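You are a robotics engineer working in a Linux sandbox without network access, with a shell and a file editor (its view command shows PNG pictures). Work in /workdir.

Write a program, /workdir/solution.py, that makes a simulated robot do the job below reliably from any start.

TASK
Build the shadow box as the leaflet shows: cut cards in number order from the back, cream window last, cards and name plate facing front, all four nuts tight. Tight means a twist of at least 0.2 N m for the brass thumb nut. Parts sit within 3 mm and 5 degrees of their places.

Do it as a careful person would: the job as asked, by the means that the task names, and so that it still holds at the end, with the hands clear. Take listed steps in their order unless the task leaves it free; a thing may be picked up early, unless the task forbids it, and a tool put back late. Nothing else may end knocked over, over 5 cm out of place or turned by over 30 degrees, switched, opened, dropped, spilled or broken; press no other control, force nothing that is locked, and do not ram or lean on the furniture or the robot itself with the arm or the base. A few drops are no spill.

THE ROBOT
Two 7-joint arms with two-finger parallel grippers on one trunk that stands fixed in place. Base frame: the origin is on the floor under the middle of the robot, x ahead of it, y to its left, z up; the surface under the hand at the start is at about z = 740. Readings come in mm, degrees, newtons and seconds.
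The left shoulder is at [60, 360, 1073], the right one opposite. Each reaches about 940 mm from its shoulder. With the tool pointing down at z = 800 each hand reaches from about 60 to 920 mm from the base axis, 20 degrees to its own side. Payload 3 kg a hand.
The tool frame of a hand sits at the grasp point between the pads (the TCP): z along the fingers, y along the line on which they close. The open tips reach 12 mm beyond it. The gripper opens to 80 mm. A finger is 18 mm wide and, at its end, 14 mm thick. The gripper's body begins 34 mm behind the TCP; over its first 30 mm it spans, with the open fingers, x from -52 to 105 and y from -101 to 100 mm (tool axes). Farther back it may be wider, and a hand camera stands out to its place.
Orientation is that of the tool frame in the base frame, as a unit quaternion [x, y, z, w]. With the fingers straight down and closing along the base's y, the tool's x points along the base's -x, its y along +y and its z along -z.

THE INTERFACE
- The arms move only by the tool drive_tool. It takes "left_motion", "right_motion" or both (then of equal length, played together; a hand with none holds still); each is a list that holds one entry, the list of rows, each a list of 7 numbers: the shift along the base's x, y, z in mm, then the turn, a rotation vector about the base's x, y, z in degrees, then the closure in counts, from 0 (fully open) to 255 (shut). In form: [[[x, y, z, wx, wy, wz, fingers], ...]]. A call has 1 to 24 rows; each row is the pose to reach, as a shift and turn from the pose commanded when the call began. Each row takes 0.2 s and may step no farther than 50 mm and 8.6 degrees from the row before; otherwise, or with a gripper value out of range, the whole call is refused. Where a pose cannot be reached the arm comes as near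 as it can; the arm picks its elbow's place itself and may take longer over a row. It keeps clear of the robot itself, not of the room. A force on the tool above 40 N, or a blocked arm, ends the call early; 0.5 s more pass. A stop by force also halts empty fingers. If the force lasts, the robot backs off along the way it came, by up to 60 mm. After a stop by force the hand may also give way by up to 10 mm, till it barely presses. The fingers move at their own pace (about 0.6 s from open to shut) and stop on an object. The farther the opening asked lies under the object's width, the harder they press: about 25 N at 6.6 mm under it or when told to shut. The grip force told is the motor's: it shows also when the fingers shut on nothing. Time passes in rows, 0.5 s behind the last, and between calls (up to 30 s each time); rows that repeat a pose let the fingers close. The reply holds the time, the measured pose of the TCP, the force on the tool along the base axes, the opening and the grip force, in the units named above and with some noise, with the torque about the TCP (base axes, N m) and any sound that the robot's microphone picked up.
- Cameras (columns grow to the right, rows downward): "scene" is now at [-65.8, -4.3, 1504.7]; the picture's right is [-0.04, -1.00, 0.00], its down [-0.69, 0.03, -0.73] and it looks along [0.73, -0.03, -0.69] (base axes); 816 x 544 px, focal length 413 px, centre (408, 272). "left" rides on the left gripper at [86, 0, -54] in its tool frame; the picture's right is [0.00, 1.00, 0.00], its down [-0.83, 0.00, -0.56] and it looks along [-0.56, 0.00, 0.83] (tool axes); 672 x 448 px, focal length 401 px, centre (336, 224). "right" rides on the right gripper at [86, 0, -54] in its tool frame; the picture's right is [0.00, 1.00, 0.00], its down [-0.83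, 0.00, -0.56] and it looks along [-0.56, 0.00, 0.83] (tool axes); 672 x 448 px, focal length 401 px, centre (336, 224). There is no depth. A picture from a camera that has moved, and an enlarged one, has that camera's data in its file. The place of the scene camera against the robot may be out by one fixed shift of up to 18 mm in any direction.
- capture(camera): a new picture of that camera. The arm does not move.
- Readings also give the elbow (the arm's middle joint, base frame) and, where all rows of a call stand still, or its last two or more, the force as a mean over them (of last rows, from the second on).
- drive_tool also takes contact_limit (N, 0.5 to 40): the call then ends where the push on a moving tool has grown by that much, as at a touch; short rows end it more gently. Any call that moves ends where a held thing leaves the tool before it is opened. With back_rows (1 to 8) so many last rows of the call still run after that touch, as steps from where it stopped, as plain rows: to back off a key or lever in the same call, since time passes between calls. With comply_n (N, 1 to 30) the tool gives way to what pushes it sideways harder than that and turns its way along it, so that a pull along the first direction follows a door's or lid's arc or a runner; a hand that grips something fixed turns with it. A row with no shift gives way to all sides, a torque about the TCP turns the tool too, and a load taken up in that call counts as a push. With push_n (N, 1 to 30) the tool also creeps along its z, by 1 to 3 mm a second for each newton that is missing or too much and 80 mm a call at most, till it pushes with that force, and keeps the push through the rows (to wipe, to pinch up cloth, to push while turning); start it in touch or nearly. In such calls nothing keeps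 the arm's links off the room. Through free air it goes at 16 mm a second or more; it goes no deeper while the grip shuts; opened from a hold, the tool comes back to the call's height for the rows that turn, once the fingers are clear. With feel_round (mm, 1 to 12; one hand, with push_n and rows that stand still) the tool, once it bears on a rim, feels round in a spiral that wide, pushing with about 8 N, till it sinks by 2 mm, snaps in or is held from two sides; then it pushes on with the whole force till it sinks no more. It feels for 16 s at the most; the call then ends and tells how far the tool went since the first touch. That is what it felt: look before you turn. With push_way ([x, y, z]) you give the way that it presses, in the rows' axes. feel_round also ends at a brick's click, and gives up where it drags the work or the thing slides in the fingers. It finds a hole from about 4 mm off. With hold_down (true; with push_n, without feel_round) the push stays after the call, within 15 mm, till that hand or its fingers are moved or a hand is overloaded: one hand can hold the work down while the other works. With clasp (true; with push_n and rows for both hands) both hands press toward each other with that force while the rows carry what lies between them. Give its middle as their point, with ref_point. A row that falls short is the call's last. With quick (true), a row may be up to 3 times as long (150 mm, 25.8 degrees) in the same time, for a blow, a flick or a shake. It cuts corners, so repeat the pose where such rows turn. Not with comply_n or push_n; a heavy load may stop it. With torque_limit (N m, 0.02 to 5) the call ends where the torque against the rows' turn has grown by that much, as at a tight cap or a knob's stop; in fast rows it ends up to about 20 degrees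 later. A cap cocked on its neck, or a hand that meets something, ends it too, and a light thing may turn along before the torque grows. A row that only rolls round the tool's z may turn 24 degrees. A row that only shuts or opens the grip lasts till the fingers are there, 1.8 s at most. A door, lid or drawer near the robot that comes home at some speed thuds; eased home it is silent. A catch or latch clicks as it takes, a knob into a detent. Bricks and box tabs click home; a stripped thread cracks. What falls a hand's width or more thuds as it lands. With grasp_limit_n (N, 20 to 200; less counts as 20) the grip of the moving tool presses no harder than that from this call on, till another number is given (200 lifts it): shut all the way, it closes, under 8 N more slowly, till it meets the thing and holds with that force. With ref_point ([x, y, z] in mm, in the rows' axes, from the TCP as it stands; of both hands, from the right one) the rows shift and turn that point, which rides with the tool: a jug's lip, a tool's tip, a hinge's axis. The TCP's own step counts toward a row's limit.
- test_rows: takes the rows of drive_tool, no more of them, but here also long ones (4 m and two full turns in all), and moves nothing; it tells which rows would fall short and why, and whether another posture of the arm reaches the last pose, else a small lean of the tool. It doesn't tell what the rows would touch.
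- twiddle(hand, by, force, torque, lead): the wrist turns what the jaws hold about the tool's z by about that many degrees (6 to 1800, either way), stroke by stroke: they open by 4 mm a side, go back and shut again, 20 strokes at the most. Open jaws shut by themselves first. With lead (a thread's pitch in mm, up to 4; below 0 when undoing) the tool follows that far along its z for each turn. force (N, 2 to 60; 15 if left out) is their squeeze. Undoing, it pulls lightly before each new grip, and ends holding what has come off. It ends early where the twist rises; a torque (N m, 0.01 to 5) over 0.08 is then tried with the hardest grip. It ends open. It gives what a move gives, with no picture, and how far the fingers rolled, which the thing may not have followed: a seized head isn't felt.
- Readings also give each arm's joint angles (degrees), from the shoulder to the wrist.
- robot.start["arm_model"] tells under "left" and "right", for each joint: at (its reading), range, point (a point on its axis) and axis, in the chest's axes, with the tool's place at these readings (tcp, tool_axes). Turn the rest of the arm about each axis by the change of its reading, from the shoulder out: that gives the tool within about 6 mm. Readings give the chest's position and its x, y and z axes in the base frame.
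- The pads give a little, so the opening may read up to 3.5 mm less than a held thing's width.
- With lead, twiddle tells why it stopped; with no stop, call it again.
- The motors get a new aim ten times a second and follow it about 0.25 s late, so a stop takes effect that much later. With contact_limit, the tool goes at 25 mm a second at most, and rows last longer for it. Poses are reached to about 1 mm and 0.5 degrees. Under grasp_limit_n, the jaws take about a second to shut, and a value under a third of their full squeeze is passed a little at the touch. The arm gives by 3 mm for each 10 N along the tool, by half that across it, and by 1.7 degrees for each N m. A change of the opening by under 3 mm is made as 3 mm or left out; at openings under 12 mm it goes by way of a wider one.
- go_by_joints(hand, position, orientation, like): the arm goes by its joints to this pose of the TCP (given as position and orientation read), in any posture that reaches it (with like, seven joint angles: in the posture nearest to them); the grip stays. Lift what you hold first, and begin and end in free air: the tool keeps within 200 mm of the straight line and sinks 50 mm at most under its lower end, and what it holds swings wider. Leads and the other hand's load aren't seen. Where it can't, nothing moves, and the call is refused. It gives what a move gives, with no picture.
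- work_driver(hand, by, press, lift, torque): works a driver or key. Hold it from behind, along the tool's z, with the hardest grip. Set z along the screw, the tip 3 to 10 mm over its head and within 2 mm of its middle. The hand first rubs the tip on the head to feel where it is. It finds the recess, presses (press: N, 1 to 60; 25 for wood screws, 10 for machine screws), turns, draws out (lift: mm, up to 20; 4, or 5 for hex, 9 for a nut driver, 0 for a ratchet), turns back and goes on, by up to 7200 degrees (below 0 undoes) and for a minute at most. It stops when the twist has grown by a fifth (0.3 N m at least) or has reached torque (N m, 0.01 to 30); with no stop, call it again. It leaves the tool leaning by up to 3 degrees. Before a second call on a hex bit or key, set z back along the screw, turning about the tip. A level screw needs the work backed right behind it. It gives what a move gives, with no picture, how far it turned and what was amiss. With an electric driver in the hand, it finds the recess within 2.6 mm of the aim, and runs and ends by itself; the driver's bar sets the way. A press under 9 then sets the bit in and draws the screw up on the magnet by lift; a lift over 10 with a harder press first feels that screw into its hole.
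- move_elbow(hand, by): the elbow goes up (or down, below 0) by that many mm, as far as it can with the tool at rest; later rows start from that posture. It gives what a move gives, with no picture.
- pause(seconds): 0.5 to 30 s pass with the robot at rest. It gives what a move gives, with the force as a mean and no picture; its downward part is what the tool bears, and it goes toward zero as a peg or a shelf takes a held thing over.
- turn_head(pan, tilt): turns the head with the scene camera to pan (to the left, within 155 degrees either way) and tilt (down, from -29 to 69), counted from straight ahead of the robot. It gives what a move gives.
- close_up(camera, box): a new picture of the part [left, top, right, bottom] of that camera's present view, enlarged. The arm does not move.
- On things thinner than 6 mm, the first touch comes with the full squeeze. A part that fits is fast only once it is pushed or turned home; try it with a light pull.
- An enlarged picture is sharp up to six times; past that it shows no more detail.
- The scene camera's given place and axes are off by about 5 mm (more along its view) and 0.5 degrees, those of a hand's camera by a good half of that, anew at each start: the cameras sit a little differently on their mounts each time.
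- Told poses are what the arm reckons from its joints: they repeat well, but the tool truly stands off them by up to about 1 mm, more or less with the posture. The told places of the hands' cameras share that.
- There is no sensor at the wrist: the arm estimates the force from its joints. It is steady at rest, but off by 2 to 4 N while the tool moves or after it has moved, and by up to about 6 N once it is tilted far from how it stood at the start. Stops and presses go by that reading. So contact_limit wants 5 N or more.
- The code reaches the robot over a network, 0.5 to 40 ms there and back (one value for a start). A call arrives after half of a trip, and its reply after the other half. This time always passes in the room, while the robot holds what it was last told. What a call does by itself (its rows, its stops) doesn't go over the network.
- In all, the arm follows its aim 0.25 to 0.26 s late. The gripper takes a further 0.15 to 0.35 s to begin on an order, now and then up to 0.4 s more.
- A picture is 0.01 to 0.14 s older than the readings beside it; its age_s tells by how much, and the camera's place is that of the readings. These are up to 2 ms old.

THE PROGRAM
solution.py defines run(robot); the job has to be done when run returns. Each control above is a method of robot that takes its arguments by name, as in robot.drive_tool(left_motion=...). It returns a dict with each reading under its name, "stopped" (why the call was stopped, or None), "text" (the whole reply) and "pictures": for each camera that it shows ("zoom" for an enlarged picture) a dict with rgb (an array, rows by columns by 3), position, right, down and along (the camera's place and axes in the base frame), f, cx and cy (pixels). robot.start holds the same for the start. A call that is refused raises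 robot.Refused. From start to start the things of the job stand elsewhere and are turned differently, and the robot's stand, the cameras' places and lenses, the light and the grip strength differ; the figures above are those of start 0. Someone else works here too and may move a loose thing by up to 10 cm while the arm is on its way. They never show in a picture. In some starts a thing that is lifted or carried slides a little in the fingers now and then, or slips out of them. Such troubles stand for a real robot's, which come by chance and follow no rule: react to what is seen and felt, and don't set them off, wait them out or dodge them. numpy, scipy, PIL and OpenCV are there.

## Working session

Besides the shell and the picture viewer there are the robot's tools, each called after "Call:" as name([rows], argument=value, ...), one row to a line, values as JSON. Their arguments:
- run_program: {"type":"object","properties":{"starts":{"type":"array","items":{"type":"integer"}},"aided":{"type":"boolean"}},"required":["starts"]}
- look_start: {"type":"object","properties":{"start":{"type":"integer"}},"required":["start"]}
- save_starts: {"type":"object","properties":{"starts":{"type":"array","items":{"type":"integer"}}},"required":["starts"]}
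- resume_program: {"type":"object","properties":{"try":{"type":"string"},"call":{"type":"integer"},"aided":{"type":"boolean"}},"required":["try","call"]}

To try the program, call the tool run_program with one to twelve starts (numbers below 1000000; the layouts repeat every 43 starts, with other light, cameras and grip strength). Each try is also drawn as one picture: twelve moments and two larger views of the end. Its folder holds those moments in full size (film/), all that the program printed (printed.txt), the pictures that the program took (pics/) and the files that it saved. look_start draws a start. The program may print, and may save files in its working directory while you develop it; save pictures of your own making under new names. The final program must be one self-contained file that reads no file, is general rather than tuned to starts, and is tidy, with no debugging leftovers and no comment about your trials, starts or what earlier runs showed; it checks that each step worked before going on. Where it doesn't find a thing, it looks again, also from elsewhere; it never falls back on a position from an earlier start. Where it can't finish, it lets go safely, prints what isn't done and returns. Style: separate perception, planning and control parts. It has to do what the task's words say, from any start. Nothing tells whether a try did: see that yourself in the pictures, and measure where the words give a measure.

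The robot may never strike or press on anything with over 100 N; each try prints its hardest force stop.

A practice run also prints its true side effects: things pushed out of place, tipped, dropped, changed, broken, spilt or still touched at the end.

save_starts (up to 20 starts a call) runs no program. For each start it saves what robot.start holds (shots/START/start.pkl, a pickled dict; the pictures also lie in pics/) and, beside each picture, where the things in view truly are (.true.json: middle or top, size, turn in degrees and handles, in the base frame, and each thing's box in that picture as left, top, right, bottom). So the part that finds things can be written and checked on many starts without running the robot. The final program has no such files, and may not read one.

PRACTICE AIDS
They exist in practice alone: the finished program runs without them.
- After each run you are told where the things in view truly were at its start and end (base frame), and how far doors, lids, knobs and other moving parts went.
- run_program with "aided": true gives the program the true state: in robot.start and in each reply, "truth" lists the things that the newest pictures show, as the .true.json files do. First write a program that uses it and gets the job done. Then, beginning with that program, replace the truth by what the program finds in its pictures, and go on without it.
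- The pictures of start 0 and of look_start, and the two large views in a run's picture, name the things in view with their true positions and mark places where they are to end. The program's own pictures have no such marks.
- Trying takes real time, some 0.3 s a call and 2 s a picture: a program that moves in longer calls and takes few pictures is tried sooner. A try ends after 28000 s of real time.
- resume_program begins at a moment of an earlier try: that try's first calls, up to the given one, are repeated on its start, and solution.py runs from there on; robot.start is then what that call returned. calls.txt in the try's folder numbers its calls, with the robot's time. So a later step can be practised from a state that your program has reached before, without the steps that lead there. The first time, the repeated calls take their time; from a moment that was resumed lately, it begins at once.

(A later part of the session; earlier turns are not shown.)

```bash
cd /workdir; cat src/60_planning.py src/70_control.py
```

```text
# ======================================================================================
# Planning: grasps, reach and the way of the base
# ======================================================================================

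DOWN = twist(pitch=180)
WRIST_BACK, WRIST_OFFSET, ARM_LENGTH = 207.0, 88.0, 710.0
CLEAR_Z = TABLE_Z + ROD_TOP + 22.0
HAND_CLEAR_Z = CLEAR_Z + 25.0
LOOK_HEIGHT = 45.0
FINGER_THICKNESS = 14.0
THREAD_PITCH = 1.0
THREAD_LENGTH = 6.0

# Twists on a nut, in N m.
SEATED_TWIST, AIMED_TWIST = 0.13, 0.26
TWIST_PER_SQUEEZE, TWIST_PER_STROKE = 0.0082, 0.008


def tool(x=0.0, y=0.0, z=0.0, yaw=0.0, lean=0.0):
    """Fingers down; at yaw 0 the camera faces the robot, and `lean` tips the wrist that way."""
    return twist(x, y, z, yaw=yaw) @ twist(pitch=-lean) @ DOWN


def stretch(hand, pose):
    """The distance from shoulder to wrist that a pose needs."""
    way = apply(pose, (0, 0, -WRIST_BACK)) - hand.shoulder
    along = way @ pose[:3, 2]
    return math.hypot(along, norm(way - along * pose[:3, 2]) - WRIST_OFFSET)


def reachable(hand, *poses):
    return all(stretch(hand, pose) <= ARM_LENGTH for pose in poses)


def clearance(pose, opening, points):
    """How far the nearest of the points is from the gripper in this pose."""
    local = apply(inv(pose), points)
    return min(np.maximum(low - local, local - high).max(axis=1).min()
               for _, (low, high) in gripper_shape(opening).blocks)


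@dataclass
class Step:
    """How one part gets from where it is kept to its seat on the base."""

    part: Thing
    seat: np.ndarray
    grasps: list        # (hand, the hand's pose on the part), the best first
    opening: float      # of the fingers round the part
    width: float        # of the part between the pads
    entry: float        # height over the seat at which the part engages
    leads: list         # the points of the part that engage
    play: tuple         # how far the part may be off in the fingers
    retreat: tuple = (-40.0, 0.0)
    standoff = 0.0      # how far in front of its seat the part comes down
    low_elbow = False
    stiff = False       # may be pressed and wiggled into its seat
    threaded = False
    seating_force = 10.0
    slack = 2.0         # how far short of its way's end a part may stop
    tolerance = 1.6     # height over the seat that still counts as home
    look_back = 0.0     # how far in front of the part the hand's camera looks at it

    def __post_init__(self):
        self.hand = self.grasps[0][0]

    def gate(self, pose):
        """Where the part passes on its way out of storage: above everything, nearer the robot."""
        return raised(upright(pose) @ twist(*self.retreat), CLEAR_Z)

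    def pick_poses(self, pose, grasp):
        level = upright(pose)
        return [level @ grasp, level @ twist(-self.look_back, 0, LOOK_HEIGHT) @ grasp,
                self.gate(pose) @ grasp]

    def place_poses(self, base, grasp):
        seat = base @ self.seat
        return [seat @ grasp, raised(shifted(seat, z=self.entry + 10), CLEAR_Z) @ grasp]

    def choose_grasp(self, bench):
        """The best grasp that reaches both the part and its seat, or None."""
        for hand, grasp in self.grasps:
            if reachable(hand, *self.pick_poses(self.part.pose, grasp),
                         *self.place_poses(bench.base.pose, grasp)):
                return hand, grasp
        return None

    def deliverable(self, bench):
        """Whether the part is in the fingers and its seat within their reach."""
        return self.part.holder is self.hand and reachable(
            self.hand, *self.place_poses(bench.base.pose, inv(self.part.relative)))

    def target(self, bench):
        """The pose that the part is to end in."""
        return bench.base.pose @ self.seat

    def holds(self, opening):
        return self.width - 4 < opening < self.width + 2

    def neighbours(self, bench):
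        """The parts that the fingers have to get past."""
        return []

    def centred(self, grasp):
        """The grasp on the part as it leans, but with the hand untilted."""
        pose = upright(self.part.pose) @ grasp
        pose[:3, 3] = (self.part.pose @ grasp)[:3, 3]
        return pose

    def approach(self, bench, grasp):
        """The pose in which the open fingers come down on the part."""
        return self.centred(grasp)

    def nudge(self, bench, grasp, room):
        return None

    def in_place(self):
        """Whether the part stands straight, with the points that engage where they belong."""
        miss = apply(self.part.relative, self.leads) - apply(self.seat, self.leads)
        return (norm(miss[:, :2], axis=1).max() < 2.5 and miss[:, 2].max() < self.tolerance
                and gap(self.part.relative, self.seat)[1] < 4)

    def way_in(self, target):
        """The part's poses from just over its seat's mouth until it is engaged, and then home."""
        return [shifted(target, z=self.entry + 3), shifted(target, z=self.entry - 5), target]


class RodStep(Step):
    """A part that slides down the rods."""

    stiff = True


class NameStep(Step):
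    """The hand leans back from the box, which the wrist allows only with the elbow low."""

    stiff = True
    standoff = 30.0
    low_elbow = True
    tolerance = 2.4


class NutStep(Step):
    threaded = True
    seating_force = 5.0
    slack = 3.5
    tolerance = 0.9

    def choose_grasp(self, bench):
        """A nut is round, so it counts as turned the way that leaves the gripper most room."""
        nut, (_, grasp) = self.part, self.grasps[0]
        others = bench.outline(*[thing for thing in bench.things if thing is not nut])
        others = others[others[:, 2] > nut.pose[2, 3] + 1]
        poses = [twist(*nut.pose[:3, 3], yaw=yaw) for yaw in sorted(range(-75, 91, 15), key=abs)]
        best = max(poses, key=lambda pose: min(clearance(pose @ grasp, self.opening, others), 2))
        nut.put(nut.holder, inv(nut.holder.pose) @ best, nut.play)
        return super().choose_grasp(bench)

    def way_in(self, target):
        return [shifted(target, z=height) for height in (self.entry + 3, self.entry + 1, THREAD_LENGTH - 2)]


class CardStep(Step):
    tolerance = 2.0
    look_back = 28.0

    def target(self, bench):
        """Midway between the sides, which have some play on their rods."""
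        pose = super().target(bench)
        grooves = [apply(inv(pose) @ side.pose, (0, -9, SIDE_HEIGHT)) for side in bench.sides]
        return pose @ twist(y=np.mean(grooves, axis=0)[1])

    def neighbours(self, bench):
        return [card for card in bench.cards if card is not self.part
                and card.holder is self.part.holder and gap(card.pose, self.part.pose)[0] < 30]

    def tops_beside(self, bench, pose):
        """Where other cards' tops cross the fingers' closing line, measured from this card."""
        points = apply(inv(pose), bench.outline(self.part, *self.neighbours(bench)))
        points = points[len(self.part.shape.points):]
        return points[(np.abs(points[:, 0]) < 12) & (points[:, 2] < 12), 1]

    def approach(self, bench, grasp):
        """Midway between this card's tab and the tops in line with it."""
        pose = self.centred(grasp)
        tops = self.tops_beside(bench, pose)
        play, outside = (self.opening - self.width) / 2, self.opening / 2 + FINGER_THICKNESS
        low = max([-play, *tops[tops < 0] + outside])
        high = min([play, *tops[tops > 0] - outside])
        return pose @ twist(y=(low + high) / 2)

    def nudge(self, bench, grasp, room):
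        """A fingertip's stroke that tips the nearest card away, if it leaves less than `room`."""
        pose = self.centred(grasp)
        nearest = min(self.tops_beside(bench, pose), key=abs, default=np.inf)
        if abs(nearest) - self.width / 2 - FINGER_THICKNESS >= room:
            return None
        away = math.copysign(1, nearest)
        start = pose @ twist(y=nearest - away * (self.opening + FINGER_THICKNESS) / 2, z=-9)
        return start, twist(y=9 * away)

    def way_in(self, target):
        """One corner goes in first and is set against its groove's bottom, which frees the other."""
        corner = twist(y=CARD_EDGE)
        return [target @ twist(0, shift, self.entry - depth) @ corner @ twist(roll=-tilt) @ inv(corner)
                for depth, shift, tilt in ((-4, -2, 2.5), (3, -2, 2.5), (3, 1, 2.5), (11, 1, 2.5),
                                           (15, 0, 0), (self.entry, 0, 0))]


def plan_steps(bench, left, right):
    """The leaflet's steps, in its order."""
    steps = []
    for side, seat, hands in zip(bench.sides, BOX_SIDES, ((left, right), (right, left))):
        grasps = [(hand, tool(0, SIDE_MIDDLE, SIDE_HEIGHT - 8, heading(seat), lean))
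                  for lean in (0, 6) for hand in hands]
        steps.append(RodStep(side, seat, grasps, 44, 24, ROD_TOP - BASE_TOP,
                             [(62, 0, 0), (-62, 0, 0)], (3, 0.5, 3, 0.4, 2, 0.4),
                             (-50 * seat[0, 0], 0)))
    for card, seat, (_, tab, _) in zip(bench.cards, BOX_CARDS, CARDS):
        grasps = [(left, tool(0, tab or 0, CARD_SHOULDER + 14, -90))]
        steps.append(CardStep(card, seat, grasps, 12.5, CARD_THICKNESS, SIDE_HEIGHT,
                              [(0, CARD_EDGE, 0), (0, -CARD_EDGE, 0)], (0.6, 3, 3, 2, 0.5, 0.5), (0, 40)))
    grasps = [(right, tool(-7.5, 0, NAME_HEIGHT + 3, 0, 24))]
    steps.append(NameStep(bench.name_plate, BOX_NAME, grasps, 80, 70, BASE_TOP - BOX_NAME[2, 3],
                          [(0, 35, 0), (0, -35, 0)], (1, 0.5, 1, 0.5, 0.8, 0.8)))
    grasps = [(right, tool(0, 0, KNOB_TOP - 4, 0, lean)) for lean in (0, 6, 12, 18)]
    steps.append(RodStep(bench.top_plate, BOX_PLATE, grasps, 40, 22, ROD_TOP - BOX_PLATE[2, 3],
                         [(x, y, 0) for x, y in RODS], (1.5, 0.5, 1.5, 0.4, 1.5, 1)))
    for nut, seat in zip(bench.nuts, BOX_NUTS):
        grasps = [(right, tool(0, 0, NUT_HEIGHT + 2.5, 90))]
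        steps.append(NutStep(nut, seat, grasps, 38, 25, ROD_TOP - seat[2, 3], [(0, 0, 0)],
                             (0.5, 2, 1.5, 2, 0.3, 0.01), (0, 0)))
    return steps


def cinch_strokes(squeeze):
    """How many cinching strokes lift a nut from what a grip of that force gives to tight."""
    return max(2, math.ceil((AIMED_TWIST - TWIST_PER_SQUEEZE * squeeze) / TWIST_PER_STROKE))


def towing_distance(rack, steps):
    """How far the rack has to come forward for every card in it to be within reach."""
    for distance in range(0, 150, 5):
        shift = rack.pose @ twist(-distance) @ inv(rack.pose)
        if all(reachable(hand, *step.pick_poses(shift @ step.part.pose, grasp))
               for step in steps if step.part.holder is rack and step.part.name in CARD_NAMES
               for hand, grasp in step.grasps):
            break
    return distance


# The open fingers in the rack's empty pocket, to pull it, and before its front, to push it.
RACK_PULL = tool(-18.5, -117.3, 28.7, 90, 25)
RACK_PUSH = tool(-149.0, -22.0, 27.0, 0, 24)
RACK_PLAY = 6.0


def gap_mouth(bench):
    """The middle between the front corners of the rack and of the tray, which face each other."""
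    corners = np.array([apply(bench.rack.pose, (-133, -137, 0)),
                        apply(bench.tray.pose, (-180, 109, 0))])
    return corners[:, 0].min(), corners[:, 1].mean()


def work_place(bench, steps):
    """Where the base is built up: facing the robot, in the gap, as far out as the hands reach."""
    front, middle = gap_mouth(bench)
    towing = towing_distance(bench.rack, steps)
    x = min(front - (towing + 85 if towing else 45), 560)
    while x > 440 and not all(
            any(reachable(hand, *step.place_poses(twist(x + 8, middle, TABLE_Z), grasp))
                for hand, grasp in step.grasps) for step in steps):
        x -= 10
    return twist(x, middle, TABLE_Z)


def base_route(bench, goal):
    """Poses that take the base out of the gap, turn it where there is room, and end at `goal`."""
    pose, stops = bench.base.pose, []
    yaw = heading(pose)
    if abs(yaw) > 25:
        front, middle = gap_mouth(bench)
        turning_place = twist(min(front - 100, goal[0, 3]), middle, TABLE_Z)
        if gap(upright(pose), turning_place)[0] > 25:
            yaw = 90 * round(yaw / 90)
            stops.append(turning_place @ twist(yaw=yaw))
        stops += [turning_place @ twist(yaw=yaw * share) for share in (0.5, 0)]
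    route = []
    for stop in stops + [goal]:
        distance, angle = gap(pose, stop)
        route += between(pose, stop, count=max(1, math.ceil(distance / 14), math.ceil(angle / 4)))
        pose = stop
    return route


def rod_grasps(left, right, route, loaded):
    """The two hands' poses on the base that carry it farthest, and how many poses that is."""
    best = {}, 0
    height = ROD_TOP + 2 if loaded else ROD_TOP - 10
    for rods in itertools.permutations(np.array(RODS), 2):
        yaw = math.degrees(math.atan2(*(rods[0] - rods[1])[::-1]))
        grasps = {left: tool(*rods[0], height, yaw - 180, 15),
                  right: tool(*rods[1], height, yaw, 15)}
        count = len(list(itertools.takewhile(
            lambda pose: (pose @ grasps[left] - pose @ grasps[right])[1, 3] > 110
            and all(reachable(hand, pose @ grasp) for hand, grasp in grasps.items()), route)))
        if count > best[1]:
            best = grasps, count
    return best


# ======================================================================================
# Control: moving the arms and the fingers
# ======================================================================================

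ROW_LIMIT = 24
FAST, SLOW = 42.0, 15.0
ROLL_STEP = 23.0
LOW_ELBOW, HIGH_ELBOW = 40.0, 280.0
REST_POSTURE = [-10.0, -31.0, -14.0, 160.0, -9.0, 51.0, -17.0]
FULL_OPENING = 80.0
SHUT = 255


class Setback(Exception):
    """Something went wrong that a new attempt may mend."""


class Hand(Body):
    """An arm's newest readings, and the pose (`aim`) and closure it was last told."""

    def __init__(self, name, start):
        super().__init__(Shape(), np.eye(4))
        self.name = name
        self.outward = 1.0 if name == "left" else -1.0
        self.shoulder = start["chest position"] + np.dot(start["arm_model"][name]["point"][0],
                                                         start["chest axes"])
        self.roll_range = start["arm_model"][name]["range"][-1]
        self.closure = 0
        self.read(start)
        self.aim = self.pose

    def read(self, reply):
        if f"{self.name}_position" not in reply:
            return
        self.pose = twist(*reply[f"{self.name}_position"])
        self.pose[:3, :3] = Rotation.from_quat(reply[f"{self.name}_orientation"]).as_matrix()
        self.opening = reply[f"{self.name}_gripper_width"]
        self.squeeze = reply[f"{self.name}_gripper_force"]
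        self.force = np.array(reply[f"{self.name}_ft_force"])
        self.elbow = np.array(reply[f"{self.name}_elbow"])
        self.joints = np.array(reply[f"{self.name}_joint angles"])
        self.roll = self.joints[-1]

    def blocks(self):
        """Boxes round the gripper and the forearm."""
        shape = gripper_shape(self.opening)
        way = apply(self.pose, (0, 0, -WRIST_BACK)) - self.elbow
        forearm = twist(*self.elbow)
        forearm[:3, :3] = Rotation.align_vectors([way], [(1, 0, 0)])[0].as_matrix()
        shape.include(Shape().solid((0, norm(way)), (-75, 75), (-75, 75)), inv(self.pose) @ forearm)
        return [(self.pose @ frame, bounds) for frame, bounds in shape.blocks]


class Arms:
    def __init__(self, robot):
        self.robot = robot
        self.hands = self.left, self.right = [Hand(name, robot.start) for name in ("left", "right")]

    def call(self, control, **arguments):
        try:
            reply = getattr(self.robot, control)(**arguments)
        except self.robot.Refused as refusal:
            raise Setback(f"{control} was refused: {refusal}") from refusal
        for hand in self.hands:
            hand.read(reply)
        return reply

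    def follow(self, paths, lag=5.0, **options):
        """Drives hands along equally long lists of poses; gives why it stopped, or None.

        A hand may end `lag` mm off its aim.
        """
        for first in range(0, max(map(len, paths.values())), ROW_LIMIT):
            motions = {}
            for hand, path in paths.items():
                rows = [[*map(float, pose[:3, 3] - hand.aim[:3, 3]),
                         *map(float, untwist(pose @ inv(hand.aim))[3:]), hand.closure]
                        for pose in path[first:first + ROW_LIMIT]]
                motions[f"{hand.name}_motion"] = [rows]
            stopped = self.call("drive_tool", **motions, **options)["stopped"]
            for hand, path in paths.items():
                hand.aim = path[:first + ROW_LIMIT][-1]
                distance, angle = gap(hand.aim, hand.pose)
                if distance > lag or angle > lag / 2:
                    stopped = stopped or f"the {hand.name} hand fell short"
            if stopped:
                for hand in paths:
                    hand.aim = hand.pose
                return stopped
        return None

    def move(self, hand, *poses, step=FAST):
        """A move through free air, by way of the given poses."""
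        path, start = [], hand.aim
        for pose in poses:
            if max(gap(start, pose)) > 0.01:
                path += between(start, pose, step) + [pose]
            start = pose
        stopped = self.follow({hand: path or [start]})
        if stopped:
            raise Setback(stopped)

    def move_both(self, poses, step=FAST, **options):
        count = max(len(between(hand.aim, pose, step)) for hand, pose in poses.items())
        stopped = self.follow({hand: between(hand.aim, pose, count=count) + [pose]
                               for hand, pose in poses.items()}, **options)
        if stopped:
            raise Setback(stopped)

    def travel(self, hand, height, *poses):
        """Up to `height`, across to above the first pose, and on through the poses."""
        self.move(hand, raised(hand.aim, height), raised(poses[0], height), *poses)
        hand.aim = between(hand.aim, hand.pose, count=2)[0]

    def feel(self, hand, poses, force):
        """A slow move down that ends at a lasting touch; gives the height that is left."""
        path = [pose for a, b in zip([hand.aim] + poses, poses) for pose in between(a, b, 5.0)]
        free, height = hand.force[2], np.inf
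        while path and self.follow({hand: path}, contact_limit=force):
            if hand.force[2] - free > 0.6 * force or hand.pose[2, 3] > height - 1:
                break
            height = hand.pose[2, 3]
            path = [pose for pose in path if pose[2, 3] < height - 0.5]
        return hand.pose[2, 3] - poses[-1][2, 3]

    def feel_round(self, hand):
        """Presses down lightly in a small spiral, so that a part that has caught slips on."""
        still = [[[0, 0, 0, 0, 0, 0, hand.closure]] * 2]
        self.call("drive_tool", **{f"{hand.name}_motion": still}, push_n=10, push_way=[0, 0, -1],
                  feel_round=2)
        hand.aim = hand.pose

    def set_elbow(self, hand, height):
        """Swings the elbow toward that height over the wrist."""
        rise = apply(hand.pose, (0, 0, -WRIST_BACK))[2] + height - hand.elbow[2]
        if abs(rise) > 20:
            self.call("move_elbow", hand=hand.name, by=float(rise))
            hand.aim = hand.pose

    def unwind(self, hand):
        """Brings a parked arm whose joints have drifted back to its posture of rest."""
        if np.abs(hand.joints - REST_POSTURE).max() < 35:
            return
        try:
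            self.call("go_by_joints", hand=hand.name, position=hand.aim[:3, 3].tolist(),
                      orientation=Rotation.from_matrix(hand.aim[:3, :3]).as_quat().tolist(),
                      like=REST_POSTURE)
        except Setback:
            self.set_elbow(hand, HIGH_ELBOW)
        hand.aim = hand.pose

    def roll(self, hand, angle, closures=None):
        """Turns the hand clockwise about its own axis, with the closures in turn, row by row."""
        count = max(1, math.ceil(abs(angle) / ROLL_STEP))
        closures = itertools.cycle(closures or [hand.closure])
        rows = [[0, 0, 0, *map(float, hand.aim[:3, 2] * angle * (i + 1) / count), next(closures)]
                for i in range(count)]
        stopped = self.call("drive_tool", **{f"{hand.name}_motion": [rows]})["stopped"]
        hand.aim = hand.pose if stopped else hand.aim @ twist(yaw=angle)

    def cinch(self, hand, opening):
        """A long stroke in which the turning fingers keep shutting on a nut.

        At each touch they press harder than in a steady grip, and so turn it a little further.
        """
        self.roll(hand, hand.roll_range[0] + 25 - hand.roll)
        self.set_opening(hand, opening)
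        self.roll(hand, 12 * ROLL_STEP, [SHUT, hand.closure])
        self.grip({hand: opening})

    def twiddle(self, hand, angle, opening):
        """Runs a nut down and leaves the fingers open; gives the turn made and why it stopped."""
        reply = self.call("twiddle", hand=hand.name, by=min(angle, 1800), lead=THREAD_PITCH,
                          torque=SEATED_TWIST)
        hand.aim = hand.pose
        self.set_opening(hand, opening)
        return abs(reply["fingers rolled"]), reply["stopped"]

    def set_opening(self, hand, opening):
        """The fingers go to this opening during the next move."""
        hand.closure = int(round(SHUT * (1 - opening / FULL_OPENING)))

    def grip(self, openings):
        """Opens or shuts the fingers, and waits until they are at rest."""
        for hand, opening in openings.items():
            self.set_opening(hand, opening)
        before = None
        for _ in range(4):
            self.follow({hand: [hand.aim] for hand in openings})
            now = np.array([hand.opening for hand in openings])
            if before is not None and np.abs(now - before).max() < 0.5:
                return
            before = now
```

```bash
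cd /workdir; cat src/80_job.py; cat harness.py full.py quick.py
```

```text
# ======================================================================================
# The job
# ======================================================================================

HEAD_AIMS = [(-8, 43), (-20, 40), (5, 46)]
ATTEMPTS = 6


class Builder:
    def __init__(self, robot):
        self.arms = Arms(robot)
        self.head_aims = itertools.cycle(HEAD_AIMS)
        self.start_afresh()
        self.to_do = [step.part.name for step in self.steps] + ["clearing up and the last check"]

    def start_afresh(self):
        self.cameras = Cameras(self.arms)
        self.bench = Bench()
        self.steps = plan_steps(self.bench, *self.arms.hands)
        self.rack_place = self.work_place = None
        self.towed = False

    # ---- The whole job -------------------------------------------------------------

    def build(self):
        self.persist(self.survey)
        self.persist(self.bring_base)
        for step in self.steps:
            self.persist(self.install, step)
            self.to_do.pop(0)
        self.persist(self.return_rack)
        self.persist(self.inspect)

    def persist(self, action, *arguments):
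        for attempt in range(1, ATTEMPTS + 1):
            try:
                return action(*arguments)
            except Setback as setback:
                if attempt == ATTEMPTS:
                    raise
                print(f"Trying again: {setback}.")
                self.back_off()

    def back_off(self):
        """Lifts the hands straight up; fingers that hold nothing open first."""
        arms = self.arms
        for hand in arms.hands:
            held = [step for step in self.steps if step.part.holder is hand]
            if held and not held[0].holds(hand.opening):
                held.pop().part.lose()
            if held:
                part = held[0].part
                part.predict()
                height = hand.aim[2, 3] + CLEAR_Z - part.pose[2, 3]
            else:
                height = HAND_CLEAR_Z
                if hand.closure == SHUT:
                    arms.grip({hand: min(hand.opening + 10, FULL_OPENING)})
            arms.follow({hand: between(hand.aim, raised(hand.aim, height), SLOW)})

    def park(self, *hands):
        for hand in hands:
            home = tool(380, 500 * hand.outward, 1000)
            if gap(hand.aim, home)[0] > 5:
                self.arms.travel(hand, HAND_CLEAR_Z, home)
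                self.arms.unwind(hand)

    def make_way_for(self, hand):
        self.park(*[other for other in self.arms.hands if other is not hand])

    # ---- Looking -------------------------------------------------------------------

    def look_round(self, hand, spot, yaws):
        """Pictures of a spot on the table from above, from several sides."""
        views = []
        for yaw in yaws:
            centre = twist(min(spot[0], 660), spot[1], 1000, yaw=-yaw * hand.outward)
            self.arms.move(hand, centre @ tool(-60))
            views.append(self.cameras.capture(hand))
        self.park(hand)
        return views

    def survey(self):
        """Finds the kit and lines the three cameras up with the arms."""
        self.start_afresh()
        arms, bench, cameras = self.arms, self.bench, self.cameras
        arms.grip({hand: FULL_OPENING for hand in arms.hands})
        self.park(*arms.hands)
        head_views = bench.discover(cameras, cameras.overview(*next(self.head_aims)))
        if head_views is None:
            raise Setback("the kit is not all in the head camera's view")
        hand_views, pads = [], []
        for hand, spot in ((arms.left, apply(bench.rack.pose, (-60, -90, 0))),
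                           (arms.right, apply(bench.tray.pose, (-100, 60, 0)))):
            hand_views += self.look_round(hand, spot, (-70, 0, 80, 160))
            pads += cameras.sight_pads(hand, hand_views[-4:])
        if bench.calibrate(head_views, hand_views, pads) < SEEN:
            raise Setback("the cameras do not agree on where the kit is")
        views = head_views + hand_views
        for part, share in zip(bench.parts, bench.measure(bench.parts, views)):
            if part in bench.nuts and share < CLEARLY_SEEN:
                share = max(share, bench.search_nut(part, views, share))
            if share < SEEN:
                raise Setback(f"the {part.name} is not to be seen")
        self.rack_place, self.work_place = bench.rack.pose, work_place(bench, self.steps)

    def find(self, fixture, views=()):
        """Brings a fixture's pose up to date, and searches for it if it has been moved."""
        bench = self.bench

        def seen_near(reach, turn):
            points = bench.outline(fixture, *bench.load(fixture))
            view = self.cameras.zoom(points, 0.5 * reach + 5)
            return bench.track(fixture, [view], reach, turn) >= SEEN

        if views and bench.track(fixture, views) >= SEEN or seen_near(9, 3):
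            return
        self.park(*[hand for hand in self.arms.hands if not bench.load(hand)])
        if not (seen_near(9, 3) or seen_near(120, 40)):
            raise Setback(f"the {fixture.name} is not to be seen")
        raise Setback(f"the {fixture.name} had to be searched for")

    def sight(self, step, hand, things, margin=12.0):
        """Measures a part and the things round it, from the hand and from the head."""
        bench = self.bench
        bench.predict()
        views = [self.cameras.zoom(bench.outline(step.part), margin), self.cameras.capture(hand)]
        self.find(next(thing for thing in things if thing in bench.fixtures), views)
        return bench.measure([step.part] + things, views)[0] >= SEEN

    def references(self):
        return [self.bench.base] + [side for side in self.bench.sides
                                    if side.holder is self.bench.base]

    def search(self, step):
        """Looks for a part that is not where it was thought to be."""
        bench, part, hand = self.bench, step.part, step.hand
        self.park(*self.arms.hands)
        spot = part.pose[:3, 3]
        views = [self.cameras.zoom([spot], 70)] + self.look_round(hand, spot, (0, 80))
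        part.lost = False
        part.put(*part.store)
        if bench.measure([part], views)[0] >= WELL_SEEN:
            return
        if bench.search_seat(part, views, step.seat, step.entry) >= WELL_SEEN:
            return
        part.put(TABLE, inv(TABLE.pose) @ twist(*spot), ON_PEG)
        if part in bench.nuts and bench.search_nut(part, views) >= SEEN:
            return
        part.lost = True
        raise Setback(f"the {part.name} is not to be found")

    # ---- Moving the base and the rack ----------------------------------------------

    def bring_base(self):
        """Drags the base by two of its rods to where both hands reach all of it."""
        arms, bench = self.arms, self.bench
        for _ in range(6):
            self.find(bench.base)
            distance, angle = gap(bench.base.pose, self.work_place)
            if distance < 10 and angle < 3:
                return
            route = [bench.base.pose] + base_route(bench, self.work_place)
            grasps, count = rod_grasps(*arms.hands, route, bool(bench.load(bench.base)))
            if count < 2:
                raise Setback("the base's rods are out of reach")
            self.drag_base(grasps, route[:count])
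        raise Setback("the base does not get to the work place")

    def base_astray(self):
        """Whether the base has been moved off the work place while its rods can still be held."""
        base = self.bench.base
        distance, angle = gap(base.pose, self.work_place)
        return (distance > 35 or angle > 12) and self.bench.top_plate.holder is not base

    def drag_base(self, grasps, route):
        arms, base = self.arms, self.bench.base
        for hand in grasps:
            arms.set_opening(hand, 40)
        arms.move_both({hand: shifted(base.pose @ grasp, z=70) for hand, grasp in grasps.items()})
        self.find(base, [self.cameras.capture(hand) for hand in grasps])
        if gap(base.pose, route[0])[0] > 4:
            return
        arms.move_both({hand: base.pose @ grasp for hand, grasp in grasps.items()}, SLOW)
        arms.grip({hand: 0 for hand in grasps})
        if all(2 < hand.opening < 8 for hand in grasps):
            arms.follow({hand: [pose @ grasp for pose in route] for hand, grasp in grasps.items()})
            self.bench.place(base, arms.left.pose @ inv(grasps[arms.left]))
        arms.grip({hand: 40 for hand in grasps})
        arms.move_both({hand: shifted(hand.aim, z=100) for hand in grasps})

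    def shove_rack(self, hands, grasp, goal, slack):
        """Sets the open fingers against the rack and slides it to `goal`."""
        arms, bench, rack = self.arms, self.bench, self.bench.rack
        start, end = rack.pose, goal @ twist(slack) @ grasp
        hands = [hand for hand in hands if reachable(hand, shifted(start @ grasp, z=140), end)]
        if not hands:
            raise Setback("the rack is out of reach")
        hand = hands[0]
        self.make_way_for(hand)
        arms.set_opening(hand, FULL_OPENING)
        arms.travel(hand, HAND_CLEAR_Z, shifted(start @ grasp, z=140))
        self.find(rack, [self.cameras.capture(hand)])
        if gap(rack.pose, start)[0] > 4:
            raise Setback("the rack has moved")
        arms.move(hand, shifted(rack.pose @ grasp, z=25), step=SLOW)
        if arms.feel(hand, [rack.pose @ grasp], 10) > 3:
            raise Setback("the fingers met something at the rack")
        arms.follow({hand: between(hand.aim, end, 3.0)}, lag=9.0)
        bench.place(rack, on_table(hand.pose @ inv(grasp) @ twist(-slack)))
        arms.move(hand, rack.pose @ twist(0.5 * slack) @ grasp)
        arms.move(hand, shifted(hand.aim, z=140), step=SLOW)
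        self.park(hand)
        self.find(rack)

    def tow_rack(self):
        """Pulls the rack forward by its empty pocket, until all its cards are within reach."""
        arms, rack = self.arms, self.bench.rack
        distance = towing_distance(rack, self.steps)
        if distance:
            goal = twist(*apply(rack.pose, (-distance - 12, 0, 0)), yaw=2)
            self.shove_rack((arms.right, arms.left), RACK_PULL, goal, -RACK_PLAY)

    def return_rack(self):
        rack = self.bench.rack
        self.find(rack)
        if self.towed and gap(rack.pose, self.rack_place)[0] > 15:
            self.shove_rack(self.arms.hands, RACK_PUSH, self.rack_place, RACK_PLAY)
            if gap(rack.pose, self.rack_place)[0] > 25:
                raise Setback("the rack is not back in its place")

    # ---- One part ------------------------------------------------------------------

    def install(self, step):
        """Takes a part into its seat, from wherever earlier attempts have left it."""
        part = step.part
        if self.base_astray() and not step.deliverable(self.bench):
            self.put_back(step)
            self.park(*self.arms.hands)
            self.bring_base()
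        if part.lost:
            self.search(step)
        on_base = part.holder is self.bench.base
        if on_base and step.threaded:
            self.reach_for(step)
        elif on_base and step.in_place():
            return
        else:
            if part.holder is not step.hand:
                self.lift(step, self.reach_for(step))
            self.aim(step)
            self.insert(step)
        if step.threaded:
            self.screw_down(step)
        self.let_go(step)
        if step.low_elbow:
            self.arms.move(step.hand, raised(step.hand.aim, HAND_CLEAR_Z), step=SLOW)
            self.arms.set_elbow(step.hand, HIGH_ELBOW)

    def reach_for(self, step):
        """Brings the open fingers round a part; gives the grasp."""
        arms, bench, part = self.arms, self.bench, step.part
        if step.choose_grasp(bench) is None and part in bench.cards:
            self.towed = True
            self.tow_rack()
        choice = step.choose_grasp(bench)
        if choice is None:
            raise Setback(f"the {part.name} is out of reach")
        step.hand, grasp = hand, _ = choice
        self.make_way_for(hand)
        arms.set_opening(hand, step.opening)
        _, look, gate = step.pick_poses(part.pose, grasp)
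        arms.travel(hand, HAND_CLEAR_Z, shifted(gate, z=HAND_CLEAR_Z - gate[2, 3]), look)
        fixture = bench.tray if part.holder is TABLE else part.holder
        if not self.sight(step, hand, [fixture] + step.neighbours(bench)):
            part.lost = True
            raise Setback(f"the {part.name} is not in its place")
        if self.make_room(step, grasp, 2.5):
            raise Setback(f"another card leaned against the {part.name}")
        approach = step.approach(bench, grasp)
        arms.move(hand, shifted(approach, z=22), step=SLOW)
        if arms.feel(hand, [approach], 8) > 2:
            self.make_room(step, grasp, 8.0)
            raise Setback(f"the fingers met something at the {part.name}")
        return grasp

    def make_room(self, step, grasp, room):
        """Tips a card that leans into the fingers' way aside; tells whether there was one."""
        arms, hand = self.arms, step.hand
        stroke = step.nudge(self.bench, grasp, room)
        if stroke:
            start, shift = stroke
            arms.move(hand, raised(hand.aim, start[2, 3] + 10), shifted(start, z=10), step=SLOW)
            arms.feel(hand, [start], 5)
            arms.follow({hand: between(hand.aim, hand.aim @ shift, 3.0)}, push_n=5)
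            hand.aim = hand.pose
        return bool(stroke)

    def lift(self, step, grasp):
        arms, part, hand = self.arms, step.part, step.hand
        level, _, gate = step.pick_poses(part.pose, grasp)
        arms.set_opening(hand, 0)
        arms.move(hand, step.centred(grasp))
        arms.grip({hand: 0})
        if not step.holds(hand.opening):
            arms.grip({hand: step.opening})
            raise Setback(f"the fingers missed the {part.name}")
        if part.holder is self.bench.base:
            gate = shifted(level, z=step.entry + 24)
        part.put(hand, inv(grasp), step.play)
        arms.move(hand, level, shifted(level, z=3), shifted(level, z=24), step=8)
        arms.move(hand, gate)

    def aim(self, step):
        """Holds the part over its seat, and measures both in the same pictures."""
        arms, bench, part, hand = self.arms, self.bench, step.part, step.hand
        hover = shifted(step.target(bench), z=step.entry + 10)
        way_in = raised(hover @ twist(-step.standoff), CLEAR_Z)
        poses = [pose @ inv(part.relative) for pose in (way_in, hover)]
        if step.low_elbow:
            arms.travel(hand, 0, poses.pop(0))
            arms.set_elbow(hand, LOW_ELBOW)
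            arms.move(hand, poses[0], step=SLOW)
        arms.travel(hand, 0, *poses)
        if not step.holds(hand.opening):
            raise Setback(f"the {part.name} has left the fingers")
        bench.predict()
        leads = apply(step.target(bench), step.leads)
        points = np.vstack([bench.outline(part), leads + (0, 0, step.entry - 15)])
        views = [self.cameras.zoom(points), self.cameras.capture(hand)]
        self.find(bench.base, views)
        if bench.measure([part] + self.references(), views)[0] < SEEN:
            raise Setback(f"the {part.name} is not to be seen in the fingers")

    def insert(self, step):
        """Lowers the part into its seat; a nut, onto the start of its thread."""
        arms, part, hand = self.arms, step.part, step.hand
        target = step.target(self.bench)
        path = step.way_in(target)
        arms.move(hand, path[0] @ inv(part.relative), step=SLOW)
        part.predict()
        miss = (apply(path[0], step.leads) - apply(part.pose, step.leads)).mean(axis=0)
        path = [shifted(pose, *np.round(miss[:2])) @ inv(part.relative) for pose in path]
        left = arms.feel(hand, path[:-1], 7)
        if left < 2 or step.stiff:
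            left = arms.feel(hand, path[-1:], step.seating_force)
        for _ in range(3):
            if left < 1.5 or not step.stiff:
                break
            arms.feel_round(hand)
            left = arms.feel(hand, [shifted(hand.aim, z=path[-1][2, 3] - hand.aim[2, 3])], 10)
        if hand.pose[2, 3] - path[-1][2, 3] > step.slack:
            raise Setback(f"the {part.name} does not go in")

    def screw_down(self, step):
        """Runs the nut between the fingers down its rod until it bites, and tightens it."""
        arms, part, hand, base = self.arms, step.part, step.hand, self.bench.base
        arms.grip({hand: 0})
        if not step.holds(hand.opening):
            raise Setback(f"the fingers missed the {part.name}")
        part.predict()
        part.put(base, inv(base.pose) @ part.pose, JUST_PLACED)
        strokes, roll, start = cinch_strokes(hand.squeeze), hand.roll, hand.pose
        lowest = (step.target(self.bench) @ step.grasps[0][1])[2, 3]
        turn = 360 * (part.relative[2, 3] - step.seat[2, 3]) / THREAD_PITCH
        seated = False
        for _ in range(8):
            rolled, stopped = arms.twiddle(hand, max(turn, 0) + 400, step.opening)
            turn -= rolled
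            level = lowest + max(turn, 0) / 360 * THREAD_PITCH
            arms.move(hand, shifted(hand.aim, z=level - hand.aim[2, 3]))
            seated = stopped and turn < 360
            if seated or turn < -1000:
                break
        for _ in range(strokes if seated else 0):
            arms.cinch(hand, step.opening)
        arms.roll(hand, roll - hand.roll)
        self.bench.place(base, shifted(base.pose, *(hand.pose - start)[:2, 3]))
        if not seated:
            raise Setback(f"the {part.name} does not get tight")

    def let_go(self, step):
        """Opens the fingers, rises and checks that the part sits in its place."""
        arms, bench, part, hand = self.arms, self.bench, step.part, step.hand
        arms.grip({hand: step.opening})
        part.put(bench.base, step.seat, JUST_PLACED)
        arms.move(hand, shifted(hand.aim, z=LOOK_HEIGHT), step=SLOW)
        if not self.sight(step, hand, [thing for thing in self.references() if thing is not part], 4):
            part.lost = True
            raise Setback(f"the {part.name} is not in its seat")
        if not step.in_place():
            raise Setback(f"the {part.name} is not home")
        part.put(bench.base, part.relative, SEATED)

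    def put_back(self, step):
        """Sets a part down where it was kept, if it is in the fingers."""
        arms, part, hand = self.arms, step.part, step.hand
        if part.holder is not hand:
            return
        holder, seat, _ = part.store
        place = upright(holder.pose @ seat)
        poses = [pose @ inv(part.relative)
                 for pose in (step.gate(place), shifted(place, z=24), place)]
        arms.travel(hand, 0, *poses[:2])
        arms.feel(hand, poses[2:], 6)
        arms.grip({hand: step.opening})
        part.put(*part.store)
        arms.move(hand, shifted(hand.aim, z=LOOK_HEIGHT), step=SLOW)

    # ---- The end -------------------------------------------------------------------

    def inspect(self):
        """Takes the hands away and checks the parts that show in the finished box."""
        bench = self.bench
        self.park(*self.arms.hands)
        self.find(bench.base)
        outer = bench.sides + [bench.name_plate, bench.top_plate] + bench.nuts
        view = self.cameras.zoom(bench.outline(bench.base, *outer))
        bench.measure([bench.base] + outer, [view])
        for step in self.steps:
            if step.part in outer and not step.in_place():
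                raise Setback(f"the {step.part.name} is not in its place")

    def give_up(self):
        """Sets what is held down where it was kept, and takes the hands away."""
        self.back_off()
        for step in self.steps:
            self.put_back(step)
        self.park(*self.arms.hands)


def run(robot):
    builder = Builder(robot)
    try:
        builder.build()
        print("The shadow box is built.")
    except Setback as setback:
        print(f"Stopped: {setback}. Not done: {', '.join(builder.to_do)}.")
        try:
            builder.give_up()
        except Setback as trouble:
            print(f"The hands could not be taken away: {trouble}.")
# ---- development harness ----
import pickle, time, os, sys, json, traceback
np.set_printoptions(suppress=True, linewidth=200, precision=2)
class Proxy:
    def __init__(s, robot, count=0):
        s.r=robot; s.start=robot.start; s.Refused=robot.Refused; s.count=count; s.last=robot.start; s.verbose=False
    def __getattr__(s, name):
        def call(**k):
            r=getattr(s.r,name)(**k); s.count+=1
            if 'left_position' in r: s.last=r
            for h in ('left','right'):
                q=r.get(h+'_joint angles')
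                if q and name in('drive_tool','move_elbow') and (h+'_motion' in k or k.get('hand')==h) and (name=='move_elbow' or q[6]>110 or q[6]<-200 or q[5]<12 or abs(q[4])>150): log('POSTURE',name,h,q,r[h+'_elbow'],r[h+'_position'])
            if r.get('stopped'): log('STOPPED',name,r['stopped'][:110],r.get('left_position'),r.get('right_position'))
            extra=[l for l in r['text'].split('\n') if not any(w in l for w in ('_position','orientation','_ft_','moment','gripper','chest','head pan','mean force','joint','elbow','time:'))]
            if name not in('capture','close_up') and (extra and (s.verbose or any(w in r['text'].lower() for w in ('sound','thud','reach','click','crack')) or name!='drive_tool')): log(name,extra)
            return r
        return call
P=None; VIEWS=[0]
def log(*a): print(f"[{P.count} t={P.last['time']:.0f}]" if P else '',*a,flush=True)
def draw(view,bodies,scene=(),k=1.0):
    im=cv2.resize(view.image.astype(np.uint8)[:,:,::-1].copy(),None,fx=k,fy=k,interpolation=cv2.INTER_CUBIC)
    for b in bodies:
        o=Outline(view,b,list(bodies)+list(scene)).search(1.0)
        for p,m in zip(o.pixels,o.matched()):
            cv2.circle(im,tuple((((p+.5)*k-.5)*16).astype(int)),14,(0,255,0) if m else (0,0,255),-1,cv2.LINE_AA,4)
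    return im
def wrap_all():
    os.makedirs('v',exist_ok=True); os.makedirs('o',exist_ok=True)
    _v=Cameras._view
    def view(self,picture,camera):
        v=_v(self,picture,camera); v.tag=f'{P.count:04d}_{camera}'
        pickle.dump(dict(picture={k:(x if k!='rgb' else cv2.imencode('.png',x)[1]) for k,x in picture.items()},camera=camera,blocks=v.blocks,state=state(B)),open(f'v/{v.tag}.pkl','wb'))
        return v
    Cameras._view=view
    _t=Bench.track
    def track(self,fixture,views,*a):
        before=fixture.pose; t=time.time(); r=_t(self,fixture,views,*a)
        log('track',fixture.name,a,[v.tag for v in views],round(r,2),untwist(fixture.pose)[[0,1,5]],'moved',untwist(inv(before)@fixture.pose)[[0,1,5]],f'{time.time()-t:.1f}s')
        if r<0.7:
            b,o=self.assembly(fixture)
            for v in views: cv2.imwrite(f'o/{v.tag}_t.jpg',draw(v,[b],o))
        return r
    Bench.track=track
    _m=Bench.measure
    def measure(self,things,views,*a,**k):
        self.predict(); before=[t.pose for t in things]; r=_m(self,things,views,*a,**k)
        log('measure',[v.tag for v in views],'sway',*[untwist(v.sway.pose)[:3] for v in views[:2]])
        for t,b,x in zip(things,before,r): print('      ',t.name,round(x,2),untwist(inv(b)@t.pose))
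        for v in views: cv2.imwrite(f'o/{v.tag}_m.jpg',draw(v,things,self.things))
        return r
    Bench.measure=measure
    _c=Bench.calibrate
    def calibrate(self,a,b,c):
        t=time.time(); r=_c(self,a,b,c); print('      pads',[round(support([v],x),2) for v,x in c],'sways',*[untwist(v.sway.pose)[:3] for v in b]); log('calibrate',r,f'{time.time()-t:.1f}s')
        for c,m in B.cameras.mounts.items(): print('      ',c,untwist(m.pose))
        for f in self.fixtures: print('      ',f.name,untwist(f.pose))
        print('      ',[c.name.split()[0] for c in sorted(self.cards,key=lambda c:c.seat[0,3])])
        return r
    Bench.calibrate=calibrate
    def logged(cls,name,show):
        f=getattr(cls,name)
        def g(self,*a,**k):
            r=f(self,*a,**k); log(name,show(self,r,*a,**k)); return r
        setattr(cls,name,g)
    logged(Arms,'feel',lambda s,r,h,p,f:f'limit {f} left {r:.1f} force {h.force} at {h.pose[:3,3]}')
    logged(Bench,'search_seat',lambda s,r,n,*a:f'{n.name} {r:.2f} {untwist(n.relative)}')
    logged(Arms,'feel_round',lambda s,r,h:f'force {h.force} at {h.pose[:3,3]}')
    logged(Arms,'twiddle',lambda s,r,h,*a:f'{a} {r} force {h.force} at {h.pose[:3,3]} roll {h.roll}')
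    logged(Arms,'cinch',lambda s,r,h,*a:f'at {h.pose[:3,3]} roll {h.roll}')
    logged(Bench,'search_nut',lambda s,r,n,*a:f'{n.name} {r:.2f} {untwist(n.relative)}')
    _g=Arms.grip
    def grip(self,o):
        _g(self,o)
        if min(o.values())==0: log('grip',[(h.opening,P.last[h.name+'_gripper_force']) for h in o])
    Arms.grip=grip
    _p=Builder.persist
    def persist(self,action,*a):
        name=action.__name__+''.join(f'{self.steps.index(x)}' for x in a); log('=====',name,*[x.part.name for x in a])
        _p(self,action,*a); mark(name)
    Builder.persist=persist
    _b=Builder.back_off
    def back_off(self):
        log('SETBACK',sys.exc_info()[1]); 
        if B.cameras.wide is not None: B.cameras._capture('scene')
        _b(self)
    Builder.back_off=back_off
Step.__eq__=object.__eq__
def state(b):
    return dict(stores={t.name:t.store[1] for t in b.bench.things},lost={t.name:t.lost for t in b.bench.things},shand=[s.hand.name for s in b.steps],
        things={t.name:(getattr(t.holder,'name','table'),t.seat,t.play,t.relative) for t in b.bench.things},mounts={c:m.pose for c,m in b.cameras.mounts.items()},
        hands={h.name:(h.aim,h.closure,h.pose,h.opening) for h in b.arms.hands},count=P.count,on_hand={h.name:p for h,p in b.cameras.on_hand.items()},
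        wide=None if b.cameras.wide is None else (b.cameras.wide.told,b.cameras.wide.focal,b.cameras.wide.centre),
        extra={k:v for k,v in vars(b).items() if k not in('arms','cameras','bench','steps') and isinstance(v,(int,float,bool,np.ndarray,type(None)))})
def restore(b,s):
    names={t.name:t for t in b.bench.things}; names.update({h.name:h for h in b.arms.hands}); names['table']=TABLE
    for h in b.arms.hands: h.aim,h.closure,h.pose,h.opening=s['hands'][h.name]
    for t in b.bench.things: h,seat,play,*rel=s['things'][t.name]; t.put(names[h],seat,play); t.relative=(rel+[seat])[0]; t.predict()
    for c,m in b.cameras.mounts.items(): m.pose=s['mounts'][c]
    b.cameras.on_hand.update({names[h]:p for h,p in s.get('on_hand',{}).items()})
    if s['wide']:
        w=View(dict(rgb=np.zeros((544,816,3)),f=1,cx=0,cy=0,right=[1,0,0],down=[0,1,0],along=[0,0,1],position=[0,0,0]),b.cameras.mounts['scene'],None,[])
        w.told,w.focal,w.centre=s['wide']; b.cameras.wide=w
    vars(b).update(s['extra'])
    for f in b.bench.fixtures: f.play=ON_TABLE
    if 'stores' in s:
        for t in b.bench.things: t.store=t.store[0],s['stores'][t.name],t.store[2]; t.lost=s['lost'][t.name]
        for st,h in zip(b.steps,s['shand']): st.hand=names[h]
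def mark(name):
    pickle.dump(state(B),open(f'mark_{name}.pkl','wb')); log('MARK',name)
def begin(robot,resume=None):
    global P,B
    P=Proxy(robot); B=Builder(P); wrap_all()
    if resume:
        s=pickle.load(open('/workdir/runs/'+resume,'rb')); P.count=s['count']; restore(B,s)
    return B
def truth(*words):
    r=P.capture(camera='scene')
    for t in r.get('truth',[]):
        if any(w in t['name'] for w in words): print('   truth',t['name'],t['centre'],t['yaw'],t['tilt'],t.get('foot_top_z'))
QUICK=False
def run(robot):
    b=begin(robot)
    try: b.build(); log('BUILT')
    except Setback as s:
        log('GAVE UP',s); P.capture(camera='scene')
        try: b.give_up()
        except Exception: traceback.print_exc(file=sys.stdout)
    except Exception: traceback.print_exc(file=sys.stdout)
open('/workdir/harness.py').read()
def quick_screw(self,step):
    self.arms.twiddle(step.hand,150,step.opening); step.tolerance=7.0
    step.part.predict(); step.seat=shifted(step.seat,z=5.3)
Builder.screw_down=quick_screw
def run(robot):
    b=begin(robot)
    try: b.build(); log('BUILT')
    except Setback as s:
        log('GAVE UP',s); P.capture(camera='scene')
        try: b.give_up()
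        except Exception: traceback.print_exc(file=sys.stdout)
    except Exception: traceback.print_exc(file=sys.stdout)
```

```bash
cd /workdir; ls runs; echo; grep -l "BUILT" runs/*/printed.txt; echo; grep -h "SETBACK" runs/0[2-4]*/printed.txt | sed 's/\[[^]]*\]//' | sort | uniq -c | sort -rn | head -40
```

```text
002_start1
004_start0
005_start6
006_start0
007_start0
008_start18
009_start18
009_start6
010_start26
011_start26
012_start26
013_start26
014_start26
015_start26
016_start26
017_start26
018_start26
019_start26
020_start26
021_start26
022_start26
023_start26
024_start26
025_start26
026_start0
026_start1
026_start10
026_start11
026_start2
026_start3
026_start4
026_start5
026_start6
026_start7
026_start8
026_start9
027_start26
028_start26
029_start26
030_start18
030_start4
031_start4
032_start4
033_start4
034_start18
034_start24
035_start18
036_start24
037_start1
037_start21
037_start31
037_start33
038_start1
039_start33
040_start1
041_start4
041_start53

runs/034_start24/printed.txt
runs/037_start1/printed.txt
runs/037_start21/printed.txt
runs/037_start33/printed.txt
runs/041_start4/printed.txt
runs/041_start53/printed.txt

      7  SETBACK the top plate is not home
      7  SETBACK the right hand fell short
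      6  SETBACK the rack is not back in its place
      4  SETBACK the name plate does not go in
      4  SETBACK the cameras do not agree on where the kit is
      3  SETBACK the teal card 4 is out of reach
      3  SETBACK the fingers met something at the brown card 6
      2  SETBACK the rack has moved
      1  SETBACK the yellow card 2 does not go in
      1  SETBACK the right side does not go in
      1  SETBACK the nut 2 is not home
      1  SETBACK the nut 1 does not go in
      1  SETBACK the fingers met something at the purple card 3
      1  SETBACK the base had to be searched for
      1  SETBACK stopped in row 1 (right hand): the force on the tool passed its limit at 80 N (the readings are from after the stop); the commanded pose is now the measured one
      1  SETBACK None
```

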